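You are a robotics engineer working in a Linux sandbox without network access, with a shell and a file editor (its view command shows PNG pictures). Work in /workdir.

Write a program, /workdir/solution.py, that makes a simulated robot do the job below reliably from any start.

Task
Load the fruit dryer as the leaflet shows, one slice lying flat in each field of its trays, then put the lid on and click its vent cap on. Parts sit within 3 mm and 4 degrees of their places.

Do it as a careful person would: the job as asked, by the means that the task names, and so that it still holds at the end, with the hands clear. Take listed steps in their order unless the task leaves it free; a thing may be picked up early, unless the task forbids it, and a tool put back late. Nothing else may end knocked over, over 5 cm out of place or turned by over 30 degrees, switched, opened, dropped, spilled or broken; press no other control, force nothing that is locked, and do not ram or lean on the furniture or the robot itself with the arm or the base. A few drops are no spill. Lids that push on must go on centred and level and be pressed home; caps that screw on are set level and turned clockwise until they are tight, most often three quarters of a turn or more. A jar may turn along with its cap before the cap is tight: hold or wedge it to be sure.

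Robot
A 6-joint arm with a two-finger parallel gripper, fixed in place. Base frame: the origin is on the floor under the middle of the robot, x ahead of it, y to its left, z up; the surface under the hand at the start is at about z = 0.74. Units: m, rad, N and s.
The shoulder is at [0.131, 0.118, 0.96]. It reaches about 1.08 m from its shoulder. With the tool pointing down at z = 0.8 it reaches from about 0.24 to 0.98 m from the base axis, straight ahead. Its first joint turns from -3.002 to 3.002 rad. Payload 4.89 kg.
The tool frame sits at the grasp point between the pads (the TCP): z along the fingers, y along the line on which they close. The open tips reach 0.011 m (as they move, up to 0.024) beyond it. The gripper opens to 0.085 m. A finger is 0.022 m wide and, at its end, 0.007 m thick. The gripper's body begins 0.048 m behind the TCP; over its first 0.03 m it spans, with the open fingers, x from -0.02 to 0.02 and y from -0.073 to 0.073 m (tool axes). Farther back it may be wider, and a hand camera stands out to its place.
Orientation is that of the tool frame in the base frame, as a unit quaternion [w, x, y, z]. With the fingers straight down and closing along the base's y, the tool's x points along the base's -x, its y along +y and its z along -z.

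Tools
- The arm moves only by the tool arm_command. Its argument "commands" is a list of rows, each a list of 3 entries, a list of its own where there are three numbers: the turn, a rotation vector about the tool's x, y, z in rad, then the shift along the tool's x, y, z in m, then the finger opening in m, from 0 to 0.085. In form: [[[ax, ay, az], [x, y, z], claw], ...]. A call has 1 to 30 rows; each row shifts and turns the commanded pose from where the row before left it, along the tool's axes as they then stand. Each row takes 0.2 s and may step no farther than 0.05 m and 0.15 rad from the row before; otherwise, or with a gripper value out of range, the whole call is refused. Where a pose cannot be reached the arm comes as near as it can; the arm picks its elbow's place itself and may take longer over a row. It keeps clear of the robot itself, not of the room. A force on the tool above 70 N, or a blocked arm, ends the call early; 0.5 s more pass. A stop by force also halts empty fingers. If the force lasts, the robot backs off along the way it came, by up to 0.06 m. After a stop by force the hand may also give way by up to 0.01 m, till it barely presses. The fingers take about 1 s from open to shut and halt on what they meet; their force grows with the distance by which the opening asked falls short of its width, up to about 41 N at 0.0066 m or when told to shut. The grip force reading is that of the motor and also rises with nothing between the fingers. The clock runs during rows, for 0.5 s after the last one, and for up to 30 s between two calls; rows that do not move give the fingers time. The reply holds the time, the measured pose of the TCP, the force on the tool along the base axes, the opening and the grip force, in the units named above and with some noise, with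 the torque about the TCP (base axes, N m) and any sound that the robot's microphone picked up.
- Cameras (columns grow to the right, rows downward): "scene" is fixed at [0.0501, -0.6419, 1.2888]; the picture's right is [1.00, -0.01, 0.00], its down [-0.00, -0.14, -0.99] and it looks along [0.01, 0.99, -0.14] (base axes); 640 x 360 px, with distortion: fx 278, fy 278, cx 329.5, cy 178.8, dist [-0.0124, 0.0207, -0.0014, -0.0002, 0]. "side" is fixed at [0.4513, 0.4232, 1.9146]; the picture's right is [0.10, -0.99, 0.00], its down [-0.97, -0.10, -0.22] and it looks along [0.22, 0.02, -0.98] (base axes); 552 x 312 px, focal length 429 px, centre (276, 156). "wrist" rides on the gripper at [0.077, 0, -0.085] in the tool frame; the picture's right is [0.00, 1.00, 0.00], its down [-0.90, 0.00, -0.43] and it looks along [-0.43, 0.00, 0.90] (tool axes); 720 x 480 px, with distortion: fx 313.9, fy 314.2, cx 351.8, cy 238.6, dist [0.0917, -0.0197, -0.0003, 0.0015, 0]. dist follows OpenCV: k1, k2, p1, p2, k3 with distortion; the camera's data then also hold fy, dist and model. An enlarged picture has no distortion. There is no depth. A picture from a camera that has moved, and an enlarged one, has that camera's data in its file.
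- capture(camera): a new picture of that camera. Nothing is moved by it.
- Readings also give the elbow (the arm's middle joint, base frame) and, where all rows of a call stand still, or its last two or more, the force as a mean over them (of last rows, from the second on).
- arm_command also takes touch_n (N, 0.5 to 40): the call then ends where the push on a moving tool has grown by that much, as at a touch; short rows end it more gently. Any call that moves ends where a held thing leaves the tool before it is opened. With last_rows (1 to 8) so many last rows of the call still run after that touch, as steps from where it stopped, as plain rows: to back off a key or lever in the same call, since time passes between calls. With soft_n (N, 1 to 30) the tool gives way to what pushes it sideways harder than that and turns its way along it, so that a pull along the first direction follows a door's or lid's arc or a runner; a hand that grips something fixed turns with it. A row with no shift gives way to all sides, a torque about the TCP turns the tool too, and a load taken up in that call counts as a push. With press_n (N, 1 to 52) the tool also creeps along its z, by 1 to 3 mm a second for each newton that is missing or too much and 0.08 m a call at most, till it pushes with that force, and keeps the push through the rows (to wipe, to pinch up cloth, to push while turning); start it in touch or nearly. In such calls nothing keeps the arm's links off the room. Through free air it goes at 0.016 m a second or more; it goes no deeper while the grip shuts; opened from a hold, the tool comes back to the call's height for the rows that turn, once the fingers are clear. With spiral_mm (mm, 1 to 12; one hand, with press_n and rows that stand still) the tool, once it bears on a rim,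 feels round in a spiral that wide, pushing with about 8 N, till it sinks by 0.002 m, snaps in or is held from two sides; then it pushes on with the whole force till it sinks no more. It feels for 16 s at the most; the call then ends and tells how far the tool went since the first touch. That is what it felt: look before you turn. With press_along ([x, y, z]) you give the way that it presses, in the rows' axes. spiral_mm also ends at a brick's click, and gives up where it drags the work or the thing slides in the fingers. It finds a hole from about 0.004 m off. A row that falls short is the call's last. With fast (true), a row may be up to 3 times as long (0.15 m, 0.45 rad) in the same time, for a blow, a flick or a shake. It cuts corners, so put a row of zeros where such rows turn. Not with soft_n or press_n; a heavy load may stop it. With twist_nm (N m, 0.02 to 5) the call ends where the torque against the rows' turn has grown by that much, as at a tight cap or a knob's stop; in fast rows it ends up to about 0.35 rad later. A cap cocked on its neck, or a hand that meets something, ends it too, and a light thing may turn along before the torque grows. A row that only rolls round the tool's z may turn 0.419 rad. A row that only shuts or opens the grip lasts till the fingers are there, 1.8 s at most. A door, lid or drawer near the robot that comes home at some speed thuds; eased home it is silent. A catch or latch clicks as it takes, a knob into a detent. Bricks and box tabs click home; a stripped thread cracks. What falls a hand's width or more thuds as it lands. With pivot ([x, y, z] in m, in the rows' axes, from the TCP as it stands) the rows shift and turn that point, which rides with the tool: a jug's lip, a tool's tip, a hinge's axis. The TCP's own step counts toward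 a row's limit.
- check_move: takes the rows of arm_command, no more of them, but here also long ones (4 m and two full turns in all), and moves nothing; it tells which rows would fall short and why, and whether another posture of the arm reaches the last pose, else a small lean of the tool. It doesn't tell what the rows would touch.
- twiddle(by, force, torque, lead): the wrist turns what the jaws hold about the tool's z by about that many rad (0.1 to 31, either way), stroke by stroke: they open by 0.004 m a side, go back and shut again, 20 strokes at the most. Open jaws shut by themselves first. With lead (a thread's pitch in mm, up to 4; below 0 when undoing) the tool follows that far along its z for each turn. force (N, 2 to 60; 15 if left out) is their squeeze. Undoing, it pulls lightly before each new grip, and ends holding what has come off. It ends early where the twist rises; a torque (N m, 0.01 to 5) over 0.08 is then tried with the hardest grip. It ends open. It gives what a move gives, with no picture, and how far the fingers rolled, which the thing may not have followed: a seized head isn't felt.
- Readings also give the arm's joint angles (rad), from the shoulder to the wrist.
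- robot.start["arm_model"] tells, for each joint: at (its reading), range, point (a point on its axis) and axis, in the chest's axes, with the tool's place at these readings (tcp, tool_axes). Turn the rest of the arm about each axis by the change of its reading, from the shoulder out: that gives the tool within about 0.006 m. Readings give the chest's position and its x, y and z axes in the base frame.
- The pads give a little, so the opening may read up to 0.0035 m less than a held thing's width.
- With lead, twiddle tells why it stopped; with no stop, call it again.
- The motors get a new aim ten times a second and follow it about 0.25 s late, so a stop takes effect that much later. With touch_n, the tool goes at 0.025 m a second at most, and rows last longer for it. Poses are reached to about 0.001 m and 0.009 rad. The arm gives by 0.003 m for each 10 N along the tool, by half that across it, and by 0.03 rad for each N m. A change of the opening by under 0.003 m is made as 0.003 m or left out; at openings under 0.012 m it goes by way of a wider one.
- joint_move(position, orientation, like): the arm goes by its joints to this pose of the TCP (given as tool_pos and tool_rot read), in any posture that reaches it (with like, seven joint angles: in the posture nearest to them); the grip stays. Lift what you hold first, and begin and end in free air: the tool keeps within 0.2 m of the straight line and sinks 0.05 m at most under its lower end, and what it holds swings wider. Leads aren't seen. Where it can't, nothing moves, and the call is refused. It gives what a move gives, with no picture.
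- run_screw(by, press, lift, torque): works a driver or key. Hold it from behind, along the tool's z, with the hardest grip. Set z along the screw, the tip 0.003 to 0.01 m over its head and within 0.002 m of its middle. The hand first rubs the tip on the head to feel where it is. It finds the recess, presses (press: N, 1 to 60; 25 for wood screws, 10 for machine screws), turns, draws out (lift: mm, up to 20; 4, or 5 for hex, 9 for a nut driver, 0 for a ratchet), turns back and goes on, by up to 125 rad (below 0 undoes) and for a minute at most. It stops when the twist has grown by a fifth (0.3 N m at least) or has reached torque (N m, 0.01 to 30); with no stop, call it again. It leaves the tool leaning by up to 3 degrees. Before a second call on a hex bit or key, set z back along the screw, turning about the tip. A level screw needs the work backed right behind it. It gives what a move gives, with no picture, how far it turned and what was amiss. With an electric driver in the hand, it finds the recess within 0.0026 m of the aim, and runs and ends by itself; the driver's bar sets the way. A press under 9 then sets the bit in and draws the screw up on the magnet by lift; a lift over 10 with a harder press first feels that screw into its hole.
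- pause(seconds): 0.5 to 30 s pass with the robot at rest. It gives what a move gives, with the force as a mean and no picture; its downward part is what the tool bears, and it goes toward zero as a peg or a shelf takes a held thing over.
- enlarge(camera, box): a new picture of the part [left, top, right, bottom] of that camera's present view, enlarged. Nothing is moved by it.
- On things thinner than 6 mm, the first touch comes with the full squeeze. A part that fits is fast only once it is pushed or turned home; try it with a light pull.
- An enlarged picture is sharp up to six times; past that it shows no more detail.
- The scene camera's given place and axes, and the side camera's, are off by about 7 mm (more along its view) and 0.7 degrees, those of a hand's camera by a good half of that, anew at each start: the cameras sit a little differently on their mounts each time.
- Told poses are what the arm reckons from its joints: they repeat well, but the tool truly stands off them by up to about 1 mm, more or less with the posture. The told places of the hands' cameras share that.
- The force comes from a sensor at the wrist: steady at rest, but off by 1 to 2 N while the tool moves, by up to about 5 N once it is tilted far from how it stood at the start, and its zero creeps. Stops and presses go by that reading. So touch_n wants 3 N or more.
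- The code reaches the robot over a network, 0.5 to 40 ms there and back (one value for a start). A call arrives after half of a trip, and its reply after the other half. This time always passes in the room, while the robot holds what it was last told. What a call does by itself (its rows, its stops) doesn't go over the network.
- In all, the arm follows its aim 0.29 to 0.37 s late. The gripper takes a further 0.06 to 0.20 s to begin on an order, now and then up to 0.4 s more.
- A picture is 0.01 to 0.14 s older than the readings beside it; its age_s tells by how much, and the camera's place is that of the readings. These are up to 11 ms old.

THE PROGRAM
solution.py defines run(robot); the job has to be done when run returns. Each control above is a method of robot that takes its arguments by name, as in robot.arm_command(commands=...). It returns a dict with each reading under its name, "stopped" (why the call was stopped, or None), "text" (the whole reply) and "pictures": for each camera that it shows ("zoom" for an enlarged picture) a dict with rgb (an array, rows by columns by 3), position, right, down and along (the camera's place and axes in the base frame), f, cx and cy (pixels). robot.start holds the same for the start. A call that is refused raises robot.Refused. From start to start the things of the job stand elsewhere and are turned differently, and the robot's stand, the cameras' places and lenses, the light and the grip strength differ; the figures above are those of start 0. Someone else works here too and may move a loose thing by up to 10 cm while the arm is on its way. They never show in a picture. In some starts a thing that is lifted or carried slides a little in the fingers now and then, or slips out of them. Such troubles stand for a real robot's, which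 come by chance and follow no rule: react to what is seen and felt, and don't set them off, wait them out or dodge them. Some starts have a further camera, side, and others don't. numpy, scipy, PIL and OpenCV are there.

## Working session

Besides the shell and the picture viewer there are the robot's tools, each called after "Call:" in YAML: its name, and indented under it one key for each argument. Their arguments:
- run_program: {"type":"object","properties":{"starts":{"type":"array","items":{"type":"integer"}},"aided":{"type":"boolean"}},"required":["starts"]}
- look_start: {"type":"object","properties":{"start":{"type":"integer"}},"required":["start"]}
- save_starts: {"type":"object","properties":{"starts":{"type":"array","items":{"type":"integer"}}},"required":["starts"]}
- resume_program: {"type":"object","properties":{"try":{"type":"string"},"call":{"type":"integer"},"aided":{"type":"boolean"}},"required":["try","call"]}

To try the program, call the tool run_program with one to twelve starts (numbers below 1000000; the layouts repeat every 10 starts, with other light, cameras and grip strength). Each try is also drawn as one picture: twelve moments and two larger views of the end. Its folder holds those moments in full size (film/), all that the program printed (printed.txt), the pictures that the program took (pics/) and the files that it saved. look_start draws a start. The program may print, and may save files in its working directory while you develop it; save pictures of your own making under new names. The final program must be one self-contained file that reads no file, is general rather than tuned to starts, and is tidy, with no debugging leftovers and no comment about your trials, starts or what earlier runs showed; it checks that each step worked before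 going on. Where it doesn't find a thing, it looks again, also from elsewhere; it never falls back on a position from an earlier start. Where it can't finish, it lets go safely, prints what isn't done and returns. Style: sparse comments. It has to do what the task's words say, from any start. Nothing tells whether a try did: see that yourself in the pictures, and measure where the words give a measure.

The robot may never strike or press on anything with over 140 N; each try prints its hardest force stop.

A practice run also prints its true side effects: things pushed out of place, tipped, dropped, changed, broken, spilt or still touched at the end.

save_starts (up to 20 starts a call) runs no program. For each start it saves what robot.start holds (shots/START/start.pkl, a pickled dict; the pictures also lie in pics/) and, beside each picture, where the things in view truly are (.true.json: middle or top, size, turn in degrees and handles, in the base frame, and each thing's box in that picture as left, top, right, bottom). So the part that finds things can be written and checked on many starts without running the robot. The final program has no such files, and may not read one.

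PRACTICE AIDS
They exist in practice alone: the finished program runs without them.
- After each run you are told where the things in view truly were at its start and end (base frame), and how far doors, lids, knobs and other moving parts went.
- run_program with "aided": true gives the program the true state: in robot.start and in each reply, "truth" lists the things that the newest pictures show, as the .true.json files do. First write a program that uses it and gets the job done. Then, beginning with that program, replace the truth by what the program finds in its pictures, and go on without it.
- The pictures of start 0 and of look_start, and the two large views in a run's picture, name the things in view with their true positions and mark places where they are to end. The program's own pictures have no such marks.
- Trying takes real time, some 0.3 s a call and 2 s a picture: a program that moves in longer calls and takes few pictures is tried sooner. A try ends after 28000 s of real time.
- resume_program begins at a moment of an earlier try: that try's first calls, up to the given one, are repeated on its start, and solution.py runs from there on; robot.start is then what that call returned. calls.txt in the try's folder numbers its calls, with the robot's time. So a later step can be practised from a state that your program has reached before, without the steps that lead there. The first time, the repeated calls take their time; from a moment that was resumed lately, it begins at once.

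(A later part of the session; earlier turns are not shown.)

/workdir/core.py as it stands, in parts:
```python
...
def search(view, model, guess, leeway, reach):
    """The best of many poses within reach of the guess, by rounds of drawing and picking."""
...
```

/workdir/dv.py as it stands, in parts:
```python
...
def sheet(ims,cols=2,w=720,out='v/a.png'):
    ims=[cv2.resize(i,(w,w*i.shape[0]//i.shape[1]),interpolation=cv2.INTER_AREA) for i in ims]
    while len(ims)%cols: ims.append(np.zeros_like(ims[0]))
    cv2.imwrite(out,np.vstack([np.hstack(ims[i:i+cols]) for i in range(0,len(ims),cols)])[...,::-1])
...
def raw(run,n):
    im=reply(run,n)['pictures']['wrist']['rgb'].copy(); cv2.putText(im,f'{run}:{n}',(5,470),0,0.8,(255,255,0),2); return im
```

```bash
cd /workdir && grep -n -B12 -A22 "PIC 84$" runs/028_start22/log.txt | cut -c1-200; python - <<'E'
from dv import *
sheet([raw('28/22',83),raw('28/22',84)],2,720)
E
```

```text
1452-      #244 t501.2 n2 [0.6343, 0.1591, 0.7756] F [-0.1, 0.6, -0.3] w 0.0584 0.1
1453-      > close_on  kiwi [0.6339 0.1589 0.7519 y32.8 t0.0]
1454-        #245 t503.2 n5 [0.6343, 0.1592, 0.7761] F [-0.4, 0.4, 1.2] w 0.0422 1.0
1455-      > check_hold 
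1456-        #246 PIC 83
1457-        fit V83 84 [0.6338 0.1589 0.7519 y32.8 t0.0] -> [0.6339 0.1590 0.7517 y32.8 t1.1] sup 0.90 sp 0.19
1458-        fit V83 84 [0.6338 0.1589 0.7519 y32.8 t0.0] -> [0.6339 0.1591 0.7517 y32.8 t0.8] sup 1.00 sp 0.18
1459-      < check_hold = V83
1460-    < take = [0.6339 0.1589 0.7519 y32.8 t0.0]
1461-    > carry_to  [0.7287 0.4554 0.8353 y46.2 t0.0]
1462-      #247 t505.0 n26 [0.6517, 0.213, 0.8195] F [0.0, 1.0, 0.4] w 0.0422 1.1 stopped in row 7: the held thing left the tool; the commanded pose is now the measured one
1463-      > check_hold 
1464:        #248 PIC 84
1465-        fit V84 84 [0.6513 0.2126 0.7953 y34.9 t0.2] -> [0.6513 0.2124 0.7951 y34.9 t2.0] sup 0.55 sp 0.19
1466-        fit V84 84 [0.6513 0.2126 0.7953 y34.9 t0.2] -> [0.6511 0.2127 0.7951 y34.9 t1.4] sup 0.63 sp 0.19
1467-      ! check_hold Mishap('the kiwi does not lie in the fingers as it should')
1468-    ! carry_to Mishap('the kiwi does not lie in the fingers as it should')
1469-  ! lay Mishap('the kiwi does not lie in the fingers as it should')
1470-! fill Mishap('the kiwi does not lie in the fingers as it should')
1471-> let_go 
1472-  > holding 
1473-    #249 PIC 85
1474-  < holding = True
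1475-  > put_back 
1476-    > resting_pose 
1477-    < resting_pose = [0.7177 0.1639 0.7764 y-145.0 t179.9]
1478-    #250 t507.1 n6 [0.7174, 0.1638, 0.802] F [-0.3, 0.6, 1.1] w 0.0422 1.6
1479-      #251 t510.1 n12 [0.7178, 0.1638, 0.7765] F [0.1, 0.3, 1.2] w 0.0422 1.5
1480-    < lower  [0.7177 0.1639 0.7764 y-145.0 t179.9] 0.0010 = 0.0001
1481-    > release  0.0140
1482-      #252 t511.4 n1 [0.7178, 0.1638, 0.776] F [-0.1, 0.1, 0.9] w 0.0571 0.0
1483-      #253 t512.8 n4 [0.7173, 0.1639, 0.8106] F [0.0, 0.6, 0.8] w 0.0571 0.1
1484-  #254 t513.9 n1 [0.7174, 0.1639, 0.8107] F [0.0, 0.6, 0.8] w 0.0624 0.2
1485-  #255 t515.8 n6 [0.7171, 0.164, 0.9145] F [-0.4, 0.2, 0.2] w 0.0624 0.0
1486-  #256 t517.0 n1 [0.7171, 0.164, 0.9146] F [-0.5, 0.2, 0.2] w 0.0851 0.0
```

View /workdir/v/a.png

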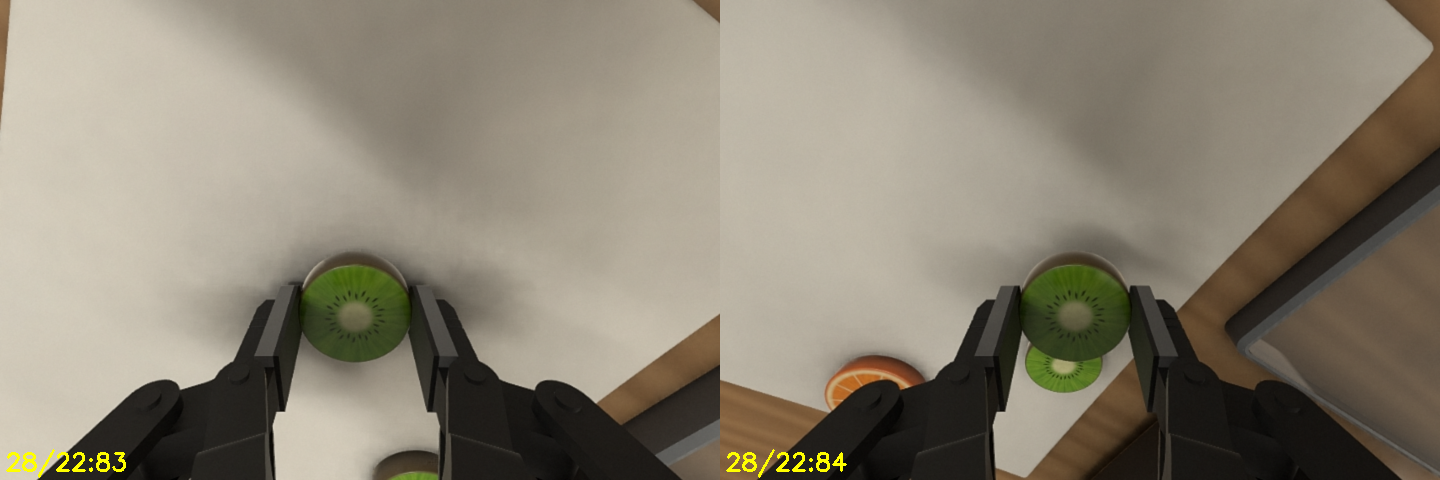

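Call:
run_program:
  starts: [7019,2562,40410,51871,77302,88933,12344,90515,23866,35797,46188,57249]

```text
start 7019: the program ran to its end; ended at 558 s after 267 calls; force stops 0; side effects: none; picture: runs/030_start7019/film.png
truly, at the start (base frame, m): fruit dryer base middle [0.763, 0.455, 0.771], turned -90.0 degrees; drying tray middle [0.555, 0.718, 0.756], turned -92.0 degrees; pineapple ring middle [0.777, 0.241, 0.757], turned -93.0 degrees; pineapple ring middle [0.689, 0.161, 0.757], turned -26.0 degrees; pineapple ring middle [0.517, 0.086, 0.757], turned 41.0 degrees; pineapple ring middle [0.768, 0.073, 0.757], turned 108.0 degrees; pineapple ring middle [0.609, 0.249, 0.757], turned 175.0 degrees; pineapple ring middle [0.521, 0.17, 0.757], turned -118.0 degrees; drying tray middle [0.767, 0.71, 0.756], turned -90.0 degrees; orange slice middle [0.684, 0.077, 0.757], turned -93.0 degrees; orange slice middle [0.525, 0.254, 0.757], turned -26.0 degrees; orange slice middle [0.773, 0.157, 0.757], turned 41.0 degrees; kiwi slice middle [0.693, 0.245, 0.757], turned 108.0 degrees; kiwi slice middle [0.6, 0.081, 0.757], turned 175.0 degrees; kiwi slice middle [0.605, 0.165, 0.757], turned -118.0 degrees; dryer lid middle [0.565, 0.439, 0.758], turned -97.0 degrees
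truly, at the end (base frame, m): fruit dryer base middle [0.763, 0.455, 0.771], turned -90.0 degrees; drying tray middle [0.768, 0.455, 0.814], turned -90.0 degrees; pineapple ring middle [0.729, 0.382, 0.812], turned -93.0 degrees; pineapple ring middle [0.728, 0.456, 0.812], turned -27.0 degrees; pineapple ring middle [0.808, 0.531, 0.812], turned 41.0 degrees; pineapple ring middle [0.808, 0.381, 0.812], turned 108.0 degrees; pineapple ring middle [0.809, 0.456, 0.812], turned 175.0 degrees; pineapple ring middle [0.73, 0.53, 0.812], turned -118.0 degrees; drying tray middle [0.769, 0.455, 0.842], turned -90.0 degrees; orange slice middle [0.808, 0.457, 0.84], turned -93.0 degrees; orange slice middle [0.809, 0.531, 0.84], turned -26.0 degrees; orange slice middle [0.809, 0.382, 0.84], turned 41.0 degrees; kiwi slice middle [0.729, 0.383, 0.84], turned 108.0 degrees; kiwi slice middle [0.73, 0.532, 0.84], turned 175.0 degrees; kiwi slice middle [0.73, 0.457, 0.84], turned -119.0 degrees; dryer lid middle [0.769, 0.455, 0.872], turned -90.0 degrees
The dryer is loaded and closed.
calls {'pic': 84, 'call': 267} real 964 cpu 48

start 2562: the program ran to its end; ended at 825 s after 412 calls; force stops 0; side effects: none; picture: runs/030_start2562/film.png
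truly, at the start (base frame, m): fruit dryer base middle [0.765, 0.456, 0.771], turned -89.0 degrees; drying tray middle [0.565, 0.708, 0.756], turned -95.0 degrees; pineapple ring middle [0.797, 0.253, 0.757], turned -87.0 degrees; pineapple ring middle [0.718, 0.164, 0.757], turned -20.0 degrees; pineapple ring middle [0.556, 0.071, 0.757], turned 47.0 degrees; pineapple ring middle [0.807, 0.086, 0.757], turned 114.0 degrees; pineapple ring middle [0.629, 0.243, 0.757], turned -179.0 degrees; pineapple ring middle [0.55, 0.154, 0.757], turned -112.0 degrees; drying tray middle [0.782, 0.719, 0.756], turned -87.0 degrees; orange slice middle [0.723, 0.081, 0.757], turned -87.0 degrees; orange slice middle [0.545, 0.238, 0.757], turned -20.0 degrees; orange slice middle [0.802, 0.169, 0.757], turned 47.0 degrees; kiwi slice middle [0.713, 0.248, 0.757], turned 114.0 degrees; kiwi slice middle [0.639, 0.076, 0.757], turned -179.0 degrees; kiwi slice middle [0.634, 0.159, 0.757], turned -112.0 degrees; dryer lid middle [0.568, 0.44, 0.758], turned -90.0 degrees
truly, at the end (base frame, m): fruit dryer base middle [0.773, 0.461, 0.771], turned -93.0 degrees; drying tray middle [0.778, 0.46, 0.814], turned -93.0 degrees; pineapple ring middle [0.815, 0.384, 0.812], turned -95.0 degrees; pineapple ring middle [0.739, 0.462, 0.812], turned -28.0 degrees; pineapple ring middle [0.82, 0.532, 0.812], turned 44.0 degrees; pineapple ring middle [0.737, 0.388, 0.812], turned 105.0 degrees; pineapple ring middle [0.817, 0.458, 0.812], turned -158.0 degrees; pineapple ring middle [0.742, 0.535, 0.812], turned -111.0 degrees; drying tray middle [0.778, 0.46, 0.842], turned -93.0 degrees; orange slice middle [0.817, 0.459, 0.84], turned -96.0 degrees; orange slice middle [0.821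, 0.532, 0.84], turned -29.0 degrees; orange slice middle [0.814, 0.385, 0.84], turned 39.0 degrees; kiwi slice middle [0.737, 0.388, 0.84], turned 105.0 degrees; kiwi slice middle [0.742, 0.536, 0.84], turned 172.0 degrees; kiwi slice middle [0.739, 0.462, 0.84], turned -121.0 degrees; dryer lid middle [0.778, 0.46, 0.872], turned -92.0 degrees
Looking again: the pineapple caught on something
Looking again: the pineapple caught on something
Looking again: the pineapple caught on something
Looking again: the pineapple caught on something
Looking again: the pineapple caught on something
The dryer is loaded and closed.
calls {'pic': 132, 'call': 412} real 1307 cpu 87

start 40410: the program ran to its end; ended at 766 s after 359 calls; force stops 0; side effects: none; picture: runs/030_start40410/film.png
truly, at the start (base frame, m): fruit dryer base middle [0.765, 0.45, 0.771], turned -95.0 degrees; drying tray middle [0.564, 0.706, 0.756], turned -89.0 degrees; pineapple ring middle [0.793, 0.259, 0.757], turned -91.0 degrees; pineapple ring middle [0.708, 0.176, 0.757], turned -24.0 degrees; pineapple ring middle [0.54, 0.094, 0.757], turned 43.0 degrees; pineapple ring middle [0.792, 0.091, 0.757], turned 110.0 degrees; pineapple ring middle [0.625, 0.261, 0.757], turned 177.0 degrees; pineapple ring middle [0.54, 0.178, 0.757], turned -116.0 degrees; drying tray middle [0.763, 0.716, 0.756], turned -89.0 degrees; orange slice middle [0.708, 0.092, 0.757], turned -91.0 degrees; orange slice middle [0.541, 0.262, 0.757], turned -24.0 degrees; orange slice middle [0.792, 0.175, 0.757], turned 43.0 degrees; kiwi slice middle [0.709, 0.26, 0.757], turned 110.0 degrees; kiwi slice middle [0.624, 0.093, 0.757], turned 177.0 degrees; kiwi slice middle [0.624, 0.177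, 0.757], turned -116.0 degrees; dryer lid middle [0.568, 0.44, 0.758], turned -90.0 degrees
truly, at the end (base frame, m): fruit dryer base middle [0.765, 0.45, 0.771], turned -95.0 degrees; drying tray middle [0.769, 0.449, 0.814], turned -95.0 degrees; pineapple ring middle [0.725, 0.379, 0.812], turned -98.0 degrees; pineapple ring middle [0.808, 0.445, 0.812], turned -17.0 degrees; pineapple ring middle [0.802, 0.372, 0.812], turned 51.0 degrees; pineapple ring middle [0.73, 0.453, 0.812], turned 114.0 degrees; pineapple ring middle [0.738, 0.527, 0.812], turned -176.0 degrees; pineapple ring middle [0.815, 0.52, 0.812], turned -109.0 degrees; drying tray middle [0.768, 0.449, 0.842], turned -95.0 degrees; orange slice middle [0.808, 0.446, 0.84], turned -78.0 degrees; orange slice middle [0.816, 0.52, 0.84], turned -11.0 degrees; orange slice middle [0.801, 0.371, 0.84], turned 56.0 degrees; kiwi slice middle [0.723, 0.378, 0.84], turned 123.0 degrees; kiwi slice middle [0.729, 0.453, 0.84], turned -165.0 degrees; kiwi slice middle [0.737, 0.527, 0.84], turned -104.0 degrees; dryer lid middle [0.768, 0.449, 0.872], turned -95.0 degrees
Looking again: the pineapple does not lie in the fingers as it should
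Looking again: the pineapple is not in sight
Looking again: the kiwi does not lie in the fingers as it should
The dryer is loaded and closed.
calls {'pic': 121, 'call': 359} real 1264 cpu 130

start 51871: the program ran to its end; ended at 689 s after 339 calls; force stops 0; side effects: none; picture: runs/030_start51871/film.png
truly, at the start (base frame, m): fruit dryer base middle [0.768, 0.44, 0.771], turned -89.0 degrees; drying tray middle [0.554, 0.72, 0.756], turned -89.0 degrees; pineapple ring middle [0.762, 0.258, 0.757], turned -89.0 degrees; pineapple ring middle [0.68, 0.172, 0.757], turned -22.0 degrees; pineapple ring middle [0.515, 0.083, 0.757], turned 45.0 degrees; pineapple ring middle [0.766, 0.09, 0.757], turned 112.0 degrees; pineapple ring middle [0.594, 0.254, 0.757], turned 179.0 degrees; pineapple ring middle [0.512, 0.167, 0.757], turned -114.0 degrees; drying tray middle [0.775, 0.705, 0.756], turned -99.0 degrees; orange slice middle [0.683, 0.088, 0.757], turned -89.0 degrees; orange slice middle [0.51, 0.251, 0.757], turned -22.0 degrees; orange slice middle [0.764, 0.174, 0.757], turned 45.0 degrees; kiwi slice middle [0.678, 0.256, 0.757], turned 112.0 degrees; kiwi slice middle [0.599, 0.086, 0.757], turned 179.0 degrees; kiwi slice middle [0.596, 0.17, 0.757], turned -114.0 degrees; dryer lid middle [0.568, 0.44, 0.758], turned -90.0 degrees
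truly, at the end (base frame, m): fruit dryer base middle [0.761, 0.44, 0.771], turned -88.0 degrees; drying tray middle [0.765, 0.44, 0.814], turned -88.0 degrees; pineapple ring middle [0.729, 0.364, 0.812], turned -108.0 degrees; pineapple ring middle [0.728, 0.438, 0.812], turned -26.0 degrees; pineapple ring middle [0.802, 0.515, 0.812], turned 46.0 degrees; pineapple ring middle [0.808, 0.368, 0.812], turned 108.0 degrees; pineapple ring middle [0.805, 0.442, 0.812], turned 176.0 degrees; pineapple ring middle [0.725, 0.513, 0.812], turned -118.0 degrees; drying tray middle [0.765, 0.44, 0.842], turned -88.0 degrees; orange slice middle [0.804, 0.442, 0.84], turned -82.0 degrees; orange slice middle [0.801, 0.515, 0.84], turned -15.0 degrees; orange slice middle [0.807, 0.369, 0.84], turned 52.0 degrees; kiwi slice middle [0.729, 0.365, 0.84], turned 133.0 degrees; kiwi slice middle [0.724, 0.512, 0.84], turned -174.0 degrees; kiwi slice middle [0.727, 0.438, 0.84], turned -107.0 degrees; dryer lid middle [0.765, 0.44, 0.872], turned -88.0 degrees
Looking again: the pineapple caught on something
Looking again: the fingers met something above the tray
The dryer is loaded and closed.
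calls {'pic': 104, 'call': 339} real 1148 cpu 75

start 77302: the program ran to its end; ended at 556 s after 279 calls; force stops 0; side effects: none; picture: runs/030_start77302/film.png
truly, at the start (base frame, m): fruit dryer base middle [0.765, 0.456, 0.771], turned -89.0 degrees; drying tray middle [0.565, 0.708, 0.756], turned -95.0 degrees; pineapple ring middle [0.797, 0.253, 0.757], turned -87.0 degrees; pineapple ring middle [0.718, 0.164, 0.757], turned -20.0 degrees; pineapple ring middle [0.556, 0.07, 0.757], turned 47.0 degrees; pineapple ring middle [0.807, 0.085, 0.757], turned 114.0 degrees; pineapple ring middle [0.629, 0.243, 0.757], turned -179.0 degrees; pineapple ring middle [0.551, 0.154, 0.757], turned -112.0 degrees; drying tray middle [0.782, 0.718, 0.756], turned -87.0 degrees; orange slice middle [0.723, 0.08, 0.757], turned -87.0 degrees; orange slice middle [0.546, 0.238, 0.757], turned -20.0 degrees; orange slice middle [0.802, 0.169, 0.757], turned 47.0 degrees; kiwi slice middle [0.713, 0.248, 0.757], turned 114.0 degrees; kiwi slice middle [0.639, 0.075, 0.757], turned -179.0 degrees; kiwi slice middle [0.634, 0.159, 0.757], turned -112.0 degrees; dryer lid middle [0.568, 0.44, 0.758], turned -90.0 degrees
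truly, at the end (base frame, m): fruit dryer base middle [0.765, 0.456, 0.771], turned -89.0 degrees; drying tray middle [0.77, 0.456, 0.814], turned -89.0 degrees; pineapple ring middle [0.81, 0.383, 0.812], turned -90.0 degrees; pineapple ring middle [0.731, 0.456, 0.812], turned 33.0 degrees; pineapple ring middle [0.807, 0.531, 0.812], turned 48.0 degrees; pineapple ring middle [0.732, 0.382, 0.812], turned 111.0 degrees; pineapple ring middle [0.809, 0.458, 0.812], turned -179.0 degrees; pineapple ring middle [0.73, 0.531, 0.812], turned -112.0 degrees; drying tray middle [0.77, 0.456, 0.842], turned -89.0 degrees; orange slice middle [0.809, 0.458, 0.84], turned -91.0 degrees; orange slice middle [0.807, 0.532, 0.84], turned -23.0 degrees; orange slice middle [0.81, 0.383, 0.84], turned 44.0 degrees; kiwi slice middle [0.733, 0.382, 0.84], turned 110.0 degrees; kiwi slice middle [0.73, 0.53, 0.84], turned 177.0 degrees; kiwi slice middle [0.731, 0.456, 0.84], turned -116.0 degrees; dryer lid middle [0.771, 0.457, 0.872], turned -89.0 degrees
Looking again: the pineapple does not lie in the fingers as it should
The dryer is loaded and closed.
calls {'pic': 90, 'call': 279} real 868 cpu 55

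start 88933: the program ran to its end; ended at 566 s after 284 calls; force stops 0; side effects: none; picture: runs/030_start88933/film.png
truly, at the start (base frame, m): fruit dryer base middle [0.761, 0.44, 0.771], turned -90.0 degrees; drying tray middle [0.585, 0.72, 0.756], turned -91.0 degrees; pineapple ring middle [0.761, 0.258, 0.757], turned -90.0 degrees; pineapple ring middle [0.676, 0.174, 0.757], turned -23.0 degrees; pineapple ring middle [0.508, 0.09, 0.757], turned 44.0 degrees; pineapple ring middle [0.76, 0.09, 0.757], turned 111.0 degrees; pineapple ring middle [0.593, 0.258, 0.757], turned 178.0 degrees; pineapple ring middle [0.508, 0.174, 0.757], turned -115.0 degrees; drying tray middle [0.778, 0.713, 0.756], turned -84.0 degrees; orange slice middle [0.676, 0.09, 0.757], turned -90.0 degrees; orange slice middle [0.509, 0.258, 0.757], turned -23.0 degrees; orange slice middle [0.76, 0.174, 0.757], turned 44.0 degrees; kiwi slice middle [0.677, 0.258, 0.757], turned 111.0 degrees; kiwi slice middle [0.592, 0.09, 0.757], turned 178.0 degrees; kiwi slice middle [0.592, 0.174, 0.757], turned -115.0 degrees; dryer lid middle [0.57, 0.441, 0.758], turned -89.0 degrees
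truly, at the end (base frame, m): fruit dryer base middle [0.761, 0.44, 0.771], turned -90.0 degrees; drying tray middle [0.765, 0.44, 0.814], turned -90.0 degrees; pineapple ring middle [0.728, 0.365, 0.812], turned -108.0 degrees; pineapple ring middle [0.727, 0.439, 0.812], turned -28.0 degrees; pineapple ring middle [0.726, 0.514, 0.812], turned 56.0 degrees; pineapple ring middle [0.805, 0.366, 0.812], turned 107.0 degrees; pineapple ring middle [0.805, 0.439, 0.812], turned 174.0 degrees; pineapple ring middle [0.805, 0.514, 0.812], turned -133.0 degrees; drying tray middle [0.765, 0.44, 0.842], turned -90.0 degrees; orange slice middle [0.805, 0.439, 0.84], turned -94.0 degrees; orange slice middle [0.804, 0.514, 0.84], turned -27.0 degrees; orange slice middle [0.805, 0.366, 0.84], turned 40.0 degrees; kiwi slice middle [0.727, 0.365, 0.84], turned 135.0 degrees; kiwi slice middle [0.726, 0.513, 0.84], turned 174.0 degrees; kiwi slice middle [0.727, 0.439, 0.84], turned -123.0 degrees; dryer lid middle [0.766, 0.44, 0.872], turned -90.0 degrees
Looking again: the pineapple does not lie in the fingers as it should
The dryer is loaded and closed.
calls {'pic': 92, 'call': 284} real 932 cpu 56

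start 12344: the program ran to its end; ended at 579 s after 287 calls; force stops 0; side effects: none; picture: runs/030_start12344/film.png
truly, at the start (base frame, m): fruit dryer base middle [0.767, 0.432, 0.771], turned -86.0 degrees; drying tray middle [0.565, 0.716, 0.756], turned -90.0 degrees; pineapple ring middle [0.798, 0.245, 0.757], turned -90.0 degrees; pineapple ring middle [0.714, 0.161, 0.757], turned -23.0 degrees; pineapple ring middle [0.545, 0.079, 0.757], turned 44.0 degrees; pineapple ring middle [0.797, 0.077, 0.757], turned 111.0 degrees; pineapple ring middle [0.63, 0.246, 0.757], turned 178.0 degrees; pineapple ring middle [0.546, 0.163, 0.757], turned -115.0 degrees; drying tray middle [0.768, 0.692, 0.756], turned -92.0 degrees; orange slice middle [0.713, 0.077, 0.757], turned -90.0 degrees; orange slice middle [0.546, 0.247, 0.757], turned -23.0 degrees; orange slice middle [0.798, 0.161, 0.757], turned 44.0 degrees; kiwi slice middle [0.714, 0.245, 0.757], turned 111.0 degrees; kiwi slice middle [0.629, 0.078, 0.757], turned 178.0 degrees; kiwi slice middle [0.63, 0.162, 0.757], turned -115.0 degrees; dryer lid middle [0.568, 0.445, 0.758], turned -91.0 degrees
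truly, at the end (base frame, m): fruit dryer base middle [0.767, 0.432, 0.771], turned -86.0 degrees; drying tray middle [0.772, 0.432, 0.814], turned -86.0 degrees; pineapple ring middle [0.738, 0.355, 0.812], turned -90.0 degrees; pineapple ring middle [0.734, 0.429, 0.812], turned -24.0 degrees; pineapple ring middle [0.806, 0.51, 0.812], turned 43.0 degrees; pineapple ring middle [0.817, 0.361, 0.812], turned 111.0 degrees; pineapple ring middle [0.812, 0.435, 0.812], turned 178.0 degrees; pineapple ring middle [0.728, 0.503, 0.812], turned -116.0 degrees; drying tray middle [0.772, 0.432, 0.842], turned -86.0 degrees; orange slice middle [0.813, 0.434, 0.84], turned -91.0 degrees; orange slice middle [0.808, 0.508, 0.84], turned -24.0 degrees; orange slice middle [0.817, 0.36, 0.84], turned 43.0 degrees; kiwi slice middle [0.738, 0.354, 0.84], turned -149.0 degrees; kiwi slice middle [0.727, 0.504, 0.84], turned 176.0 degrees; kiwi slice middle [0.734, 0.429, 0.84], turned -116.0 degrees; dryer lid middle [0.773, 0.432, 0.872], turned -86.0 degrees
Looking again: the cap does not lie in the fingers as it should
The dryer is loaded and closed.
calls {'pic': 95, 'call': 287} real 1014 cpu 62

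start 90515: the program ran to its end; ended at 536 s after 268 calls; force stops 0; side effects: none; picture: runs/030_start90515/film.png
truly, at the start (base frame, m): fruit dryer base middle [0.769, 0.424, 0.771], turned -89.0 degrees; drying tray middle [0.571, 0.698, 0.756], turned -91.0 degrees; pineapple ring middle [0.791, 0.241, 0.757], turned -90.0 degrees; pineapple ring middle [0.707, 0.157, 0.757], turned -23.0 degrees; pineapple ring middle [0.539, 0.073, 0.757], turned 44.0 degrees; pineapple ring middle [0.791, 0.073, 0.757], turned 111.0 degrees; pineapple ring middle [0.623, 0.241, 0.757], turned 178.0 degrees; pineapple ring middle [0.539, 0.157, 0.757], turned -115.0 degrees; drying tray middle [0.77, 0.707, 0.756], turned -92.0 degrees; orange slice middle [0.707, 0.073, 0.757], turned -90.0 degrees; orange slice middle [0.539, 0.241, 0.757], turned -23.0 degrees; orange slice middle [0.791, 0.157, 0.757], turned 44.0 degrees; kiwi slice middle [0.707, 0.241, 0.757], turned 111.0 degrees; kiwi slice middle [0.623, 0.073, 0.757], turned 178.0 degrees; kiwi slice middle [0.623, 0.157, 0.757], turned -115.0 degrees; dryer lid middle [0.575, 0.436, 0.758], turned -86.0 degrees
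truly, at the end (base frame, m): fruit dryer base middle [0.777, 0.428, 0.771], turned -93.0 degrees; drying tray middle [0.782, 0.428, 0.814], turned -93.0 degrees; pineapple ring middle [0.818, 0.352, 0.812], turned -104.0 degrees; pineapple ring middle [0.744, 0.43, 0.812], turned -23.0 degrees; pineapple ring middle [0.824, 0.499, 0.812], turned 42.0 degrees; pineapple ring middle [0.74, 0.356, 0.812], turned 112.0 degrees; pineapple ring middle [0.822, 0.426, 0.812], turned 178.0 degrees; pineapple ring middle [0.749, 0.505, 0.812], turned -115.0 degrees; drying tray middle [0.782, 0.428, 0.842], turned -93.0 degrees; orange slice middle [0.821, 0.427, 0.84], turned -90.0 degrees; orange slice middle [0.826, 0.501, 0.84], turned -23.0 degrees; orange slice middle [0.817, 0.352, 0.84], turned 44.0 degrees; kiwi slice middle [0.739, 0.356, 0.84], turned 111.0 degrees; kiwi slice middle [0.747, 0.504, 0.84], turned 178.0 degrees; kiwi slice middle [0.743, 0.43, 0.84], turned -115.0 degrees; dryer lid middle [0.782, 0.429, 0.872], turned -93.0 degrees
The dryer is loaded and closed.
calls {'pic': 85, 'call': 268} real 855 cpu 49

start 23866: the program ran to its end; ended at 568 s after 274 calls; force stops 0; side effects: none; picture: runs/030_start23866/film.png
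truly, at the start (base frame, m): fruit dryer base middle [0.775, 0.456, 0.771], turned -89.0 degrees; drying tray middle [0.566, 0.722, 0.756], turned -89.0 degrees; pineapple ring middle [0.815, 0.261, 0.757], turned -91.0 degrees; pineapple ring middle [0.731, 0.178, 0.757], turned -24.0 degrees; pineapple ring middle [0.562, 0.095, 0.757], turned 43.0 degrees; pineapple ring middle [0.814, 0.093, 0.757], turned 110.0 degrees; pineapple ring middle [0.647, 0.263, 0.757], turned 177.0 degrees; pineapple ring middle [0.563, 0.179, 0.757], turned -116.0 degrees; drying tray middle [0.774, 0.714, 0.756], turned -89.0 degrees; orange slice middle [0.73, 0.094, 0.757], turned -91.0 degrees; orange slice middle [0.563, 0.263, 0.757], turned -24.0 degrees; orange slice middle [0.815, 0.177, 0.757], turned 43.0 degrees; kiwi slice middle [0.731, 0.262, 0.757], turned 110.0 degrees; kiwi slice middle [0.646, 0.095, 0.757], turned 177.0 degrees; kiwi slice middle [0.647, 0.179, 0.757], turned -116.0 degrees; dryer lid middle [0.579, 0.448, 0.758], turned -93.0 degrees
truly, at the end (base frame, m): fruit dryer base middle [0.775, 0.456, 0.771], turned -89.0 degrees; drying tray middle [0.779, 0.456, 0.814], turned -89.0 degrees; pineapple ring middle [0.82, 0.383, 0.812], turned -90.0 degrees; pineapple ring middle [0.74, 0.456, 0.812], turned -24.0 degrees; pineapple ring middle [0.816, 0.531, 0.812], turned 43.0 degrees; pineapple ring middle [0.742, 0.382, 0.812], turned 111.0 degrees; pineapple ring middle [0.818, 0.457, 0.812], turned 178.0 degrees; pineapple ring middle [0.739, 0.529, 0.812], turned -116.0 degrees; drying tray middle [0.779, 0.456, 0.842], turned -89.0 degrees; orange slice middle [0.818, 0.458, 0.84], turned -95.0 degrees; orange slice middle [0.816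, 0.532, 0.84], turned -28.0 degrees; orange slice middle [0.819, 0.383, 0.84], turned 39.0 degrees; kiwi slice middle [0.741, 0.383, 0.84], turned 106.0 degrees; kiwi slice middle [0.738, 0.53, 0.84], turned 177.0 degrees; kiwi slice middle [0.74, 0.456, 0.84], turned -120.0 degrees; dryer lid middle [0.779, 0.456, 0.872], turned -89.0 degrees
Looking again: the orange is not where it was
The dryer is loaded and closed.
calls {'pic': 90, 'call': 274} real 919 cpu 56

start 35797: the program ran to its end; ended at 588 s after 286 calls; force stops 0; side effects: none; picture: runs/030_start35797/film.png
truly, at the start (base frame, m): fruit dryer base middle [0.763, 0.455, 0.771], turned -92.0 degrees; drying tray middle [0.558, 0.717, 0.756], turned -93.0 degrees; pineapple ring middle [0.762, 0.255, 0.757], turned -87.0 degrees; pineapple ring middle [0.683, 0.167, 0.757], turned -20.0 degrees; pineapple ring middle [0.52, 0.073, 0.757], turned 47.0 degrees; pineapple ring middle [0.772, 0.088, 0.757], turned 114.0 degrees; pineapple ring middle [0.594, 0.246, 0.757], turned -179.0 degrees; pineapple ring middle [0.515, 0.157, 0.757], turned -112.0 degrees; drying tray middle [0.775, 0.72, 0.756], turned -89.0 degrees; orange slice middle [0.688, 0.083, 0.757], turned -87.0 degrees; orange slice middle [0.511, 0.241, 0.757], turned -20.0 degrees; orange slice middle [0.767, 0.172, 0.757], turned 47.0 degrees; kiwi slice middle [0.678, 0.251, 0.757], turned 114.0 degrees; kiwi slice middle [0.604, 0.078, 0.757], turned -179.0 degrees; kiwi slice middle [0.599, 0.162, 0.757], turned -112.0 degrees; dryer lid middle [0.566, 0.454, 0.758], turned -91.0 degrees
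truly, at the end (base frame, m): fruit dryer base middle [0.763, 0.455, 0.771], turned -92.0 degrees; drying tray middle [0.768, 0.454, 0.814], turned -92.0 degrees; pineapple ring middle [0.804, 0.378, 0.812], turned -87.0 degrees; pineapple ring middle [0.729, 0.455, 0.812], turned -20.0 degrees; pineapple ring middle [0.809, 0.526, 0.812], turned 48.0 degrees; pineapple ring middle [0.727, 0.381, 0.812], turned 115.0 degrees; pineapple ring middle [0.806, 0.453, 0.812], turned -179.0 degrees; pineapple ring middle [0.733, 0.529, 0.812], turned -112.0 degrees; drying tray middle [0.768, 0.454, 0.842], turned -92.0 degrees; orange slice middle [0.808, 0.453, 0.84], turned -86.0 degrees; orange slice middle [0.81, 0.526, 0.84], turned -16.0 degrees; orange slice middle [0.805, 0.379, 0.84], turned 47.0 degrees; kiwi slice middle [0.727, 0.38, 0.84], turned 114.0 degrees; kiwi slice middle [0.732, 0.529, 0.84], turned -179.0 degrees; kiwi slice middle [0.73, 0.455, 0.84], turned -112.0 degrees; dryer lid middle [0.767, 0.454, 0.872], turned -92.0 degrees
The dryer is loaded and closed.
calls {'pic': 88, 'call': 286} real 949 cpu 51

start 46188: the program ran to its end; ended at 593 s after 295 calls; force stops 0; side effects: none; picture: runs/030_start46188/film.png
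truly, at the start (base frame, m): fruit dryer base middle [0.761, 0.429, 0.771], turned -89.0 degrees; drying tray middle [0.577, 0.713, 0.756], turned -89.0 degrees; pineapple ring middle [0.761, 0.25, 0.757], turned -87.0 degrees; pineapple ring middle [0.681, 0.162, 0.757], turned -20.0 degrees; pineapple ring middle [0.517, 0.071, 0.757], turned 47.0 degrees; pineapple ring middle [0.769, 0.082, 0.757], turned 114.0 degrees; pineapple ring middle [0.593, 0.242, 0.757], turned -179.0 degrees; pineapple ring middle [0.513, 0.155, 0.757], turned -112.0 degrees; drying tray middle [0.777, 0.7, 0.756], turned -83.0 degrees; orange slice middle [0.685, 0.078, 0.757], turned -87.0 degrees; orange slice middle [0.51, 0.239, 0.757], turned -20.0 degrees; orange slice middle [0.765, 0.166, 0.757], turned 47.0 degrees; kiwi slice middle [0.677, 0.246, 0.757], turned 114.0 degrees; kiwi slice middle [0.601, 0.074, 0.757], turned -179.0 degrees; kiwi slice middle [0.597, 0.158, 0.757], turned -112.0 degrees; dryer lid middle [0.56, 0.449, 0.758], turned -89.0 degrees
truly, at the end (base frame, m): fruit dryer base middle [0.761, 0.429, 0.771], turned -89.0 degrees; drying tray middle [0.765, 0.43, 0.814], turned -89.0 degrees; pineapple ring middle [0.728, 0.356, 0.812], turned -105.0 degrees; pineapple ring middle [0.727, 0.43, 0.812], turned -21.0 degrees; pineapple ring middle [0.803, 0.504, 0.812], turned 46.0 degrees; pineapple ring middle [0.807, 0.358, 0.812], turned 114.0 degrees; pineapple ring middle [0.805, 0.432, 0.812], turned -179.0 degrees; pineapple ring middle [0.726, 0.504, 0.812], turned -113.0 degrees; drying tray middle [0.765, 0.43, 0.842], turned -89.0 degrees; orange slice middle [0.804, 0.431, 0.84], turned -91.0 degrees; orange slice middle [0.803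, 0.505, 0.84], turned -25.0 degrees; orange slice middle [0.806, 0.358, 0.84], turned 43.0 degrees; kiwi slice middle [0.728, 0.356, 0.84], turned 139.0 degrees; kiwi slice middle [0.725, 0.503, 0.84], turned 176.0 degrees; kiwi slice middle [0.727, 0.429, 0.84], turned -117.0 degrees; dryer lid middle [0.765, 0.43, 0.872], turned -89.0 degrees
Looking again: the pineapple does not lie in the fingers as it should
The dryer is loaded and closed.
calls {'pic': 94, 'call': 295} real 987 cpu 58

start 57249: the program ran to its end; ended at 525 s after 257 calls; force stops 0; side effects: none; picture: runs/030_start57249/film.png
truly, at the start (base frame, m): fruit dryer base middle [0.763, 0.455, 0.771], turned -90.0 degrees; drying tray middle [0.555, 0.718, 0.756], turned -92.0 degrees; pineapple ring middle [0.777, 0.241, 0.757], turned -93.0 degrees; pineapple ring middle [0.689, 0.161, 0.757], turned -26.0 degrees; pineapple ring middle [0.517, 0.086, 0.757], turned 41.0 degrees; pineapple ring middle [0.768, 0.073, 0.757], turned 108.0 degrees; pineapple ring middle [0.609, 0.249, 0.757], turned 175.0 degrees; pineapple ring middle [0.521, 0.17, 0.757], turned -118.0 degrees; drying tray middle [0.767, 0.71, 0.756], turned -90.0 degrees; orange slice middle [0.684, 0.077, 0.757], turned -93.0 degrees; orange slice middle [0.525, 0.254, 0.757], turned -26.0 degrees; orange slice middle [0.773, 0.157, 0.757], turned 41.0 degrees; kiwi slice middle [0.693, 0.245, 0.757], turned 108.0 degrees; kiwi slice middle [0.6, 0.081, 0.757], turned 175.0 degrees; kiwi slice middle [0.605, 0.165, 0.757], turned -118.0 degrees; dryer lid middle [0.565, 0.439, 0.758], turned -97.0 degrees
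truly, at the end (base frame, m): fruit dryer base middle [0.763, 0.455, 0.771], turned -90.0 degrees; drying tray middle [0.768, 0.455, 0.814], turned -90.0 degrees; pineapple ring middle [0.808, 0.38, 0.812], turned -93.0 degrees; pineapple ring middle [0.73, 0.455, 0.812], turned -26.0 degrees; pineapple ring middle [0.807, 0.528, 0.812], turned 41.0 degrees; pineapple ring middle [0.73, 0.38, 0.812], turned 108.0 degrees; pineapple ring middle [0.808, 0.455, 0.812], turned 175.0 degrees; pineapple ring middle [0.729, 0.528, 0.812], turned -118.0 degrees; drying tray middle [0.768, 0.455, 0.842], turned -90.0 degrees; orange slice middle [0.807, 0.455, 0.84], turned -93.0 degrees; orange slice middle [0.808, 0.53, 0.84], turned -26.0 degrees; orange slice middle [0.807, 0.381, 0.84], turned 41.0 degrees; kiwi slice middle [0.729, 0.381, 0.84], turned 108.0 degrees; kiwi slice middle [0.729, 0.529, 0.84], turned 175.0 degrees; kiwi slice middle [0.729, 0.454, 0.84], turned -118.0 degrees; dryer lid middle [0.768, 0.455, 0.872], turned -90.0 degrees
The dryer is loaded and closed.
calls {'pic': 83, 'call': 257} real 845 cpu 48
```

```bash
cd /workdir && for s in 2562 51871 90515; do echo == $s; grep -n -A1 "> follow_stack" runs/030_start$s/log.txt | grep " fit " | python -c "
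import sys,re
p=None
for l in sys.stdin:
    m=re.search(r'^(\d+)-.*fit (V\d+) (\d+) \[(\S+) (\S+) \S+ y(\S+) .*-> \[(\S+) (\S+) \S+ y(\S+) .*sup (\S+)',l)
    a=[float(x) for x in m.groups()[3:]]
    if abs(a[0]-a[3])>.001 or abs(a[1]-a[4])>.001 or abs(a[2]-a[5])>.5 or a[6]<.5: print(*m.groups())
"; grep -n "^! " runs/030_start$s/log.txt; done
```

```text
== 2562
586 V23 1134 0.7707 0.4568 -88.8 0.7739 0.4603 -93.4 0.55
664 V27 1134 0.7740 0.4602 -93.3 0.7737 0.4603 -93.4 0.30
737 V31 1134 0.7747 0.4602 -93.3 0.7773 0.4602 -93.4 0.61
780 V37 1134 0.7773 0.4602 -93.4 0.7748 0.4599 -93.4 0.56
836 V40 1134 0.7748 0.4599 -93.4 0.7775 0.4602 -93.4 0.60
879 V46 1134 0.7775 0.4602 -93.4 0.7752 0.4600 -93.4 0.62
935 V49 1134 0.7752 0.4600 -93.4 0.7776 0.4602 -93.4 0.62
978 V55 1134 0.7776 0.4602 -93.4 0.7754 0.4599 -93.5 0.63
1036 V58 1134 0.7754 0.4599 -93.5 0.7778 0.4600 -93.4 0.60
1079 V64 1134 0.7778 0.4600 -93.4 0.7756 0.4600 -93.4 0.63
1140 V67 1134 0.7756 0.4600 -93.4 0.7777 0.4601 -93.4 0.63
1183 V73 1134 0.7777 0.4601 -93.4 0.7755 0.4600 -93.2 0.53
1239 V76 1134 0.7755 0.4600 -93.2 0.7782 0.4602 -93.3 0.60
1318 V80 1134 0.7761 0.4600 -93.2 0.7759 0.4599 -93.4 0.46
1333 V81 1134 0.7761 0.4600 -93.2 0.7782 0.4604 -92.8 0.79
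2299 V121 1134 0.7786 0.4596 -92.5 0.7767 0.4596 -92.8 0.37
746:! fill Mishap('the pineapple caught on something')
845:! fill Mishap('the pineapple caught on something')
944:! fill Mishap('the pineapple caught on something')
1045:! fill Mishap('the pineapple caught on something')
1149:! fill Mishap('the pineapple caught on something')
== 51871
672 V32 1134 0.7717 0.4386 -88.5 0.7707 0.4390 -88.1 0.72
891 V44 1134 0.7709 0.4389 -88.2 0.7665 0.4403 -87.0 0.68
1149 V54 1134 0.7664 0.4400 -86.9 0.7640 0.4389 -87.9 0.69
2058 V93 1134 0.7641 0.4392 -87.8 0.7624 0.4396 -87.9 0.31
638:! fill Mishap('the pineapple caught on something')
1370:! stack_up Mishap('the fingers met something above the tray')
== 90515
586 V23 1134 0.7740 0.4236 -89.0 0.7799 0.4273 -93.6 0.51
611 V24 1134 0.7799 0.4273 -93.6 0.7821 0.4276 -93.0 0.77
1679 V74 1134 0.7820 0.4275 -93.0 0.7799 0.4278 -93.2 0.30
```

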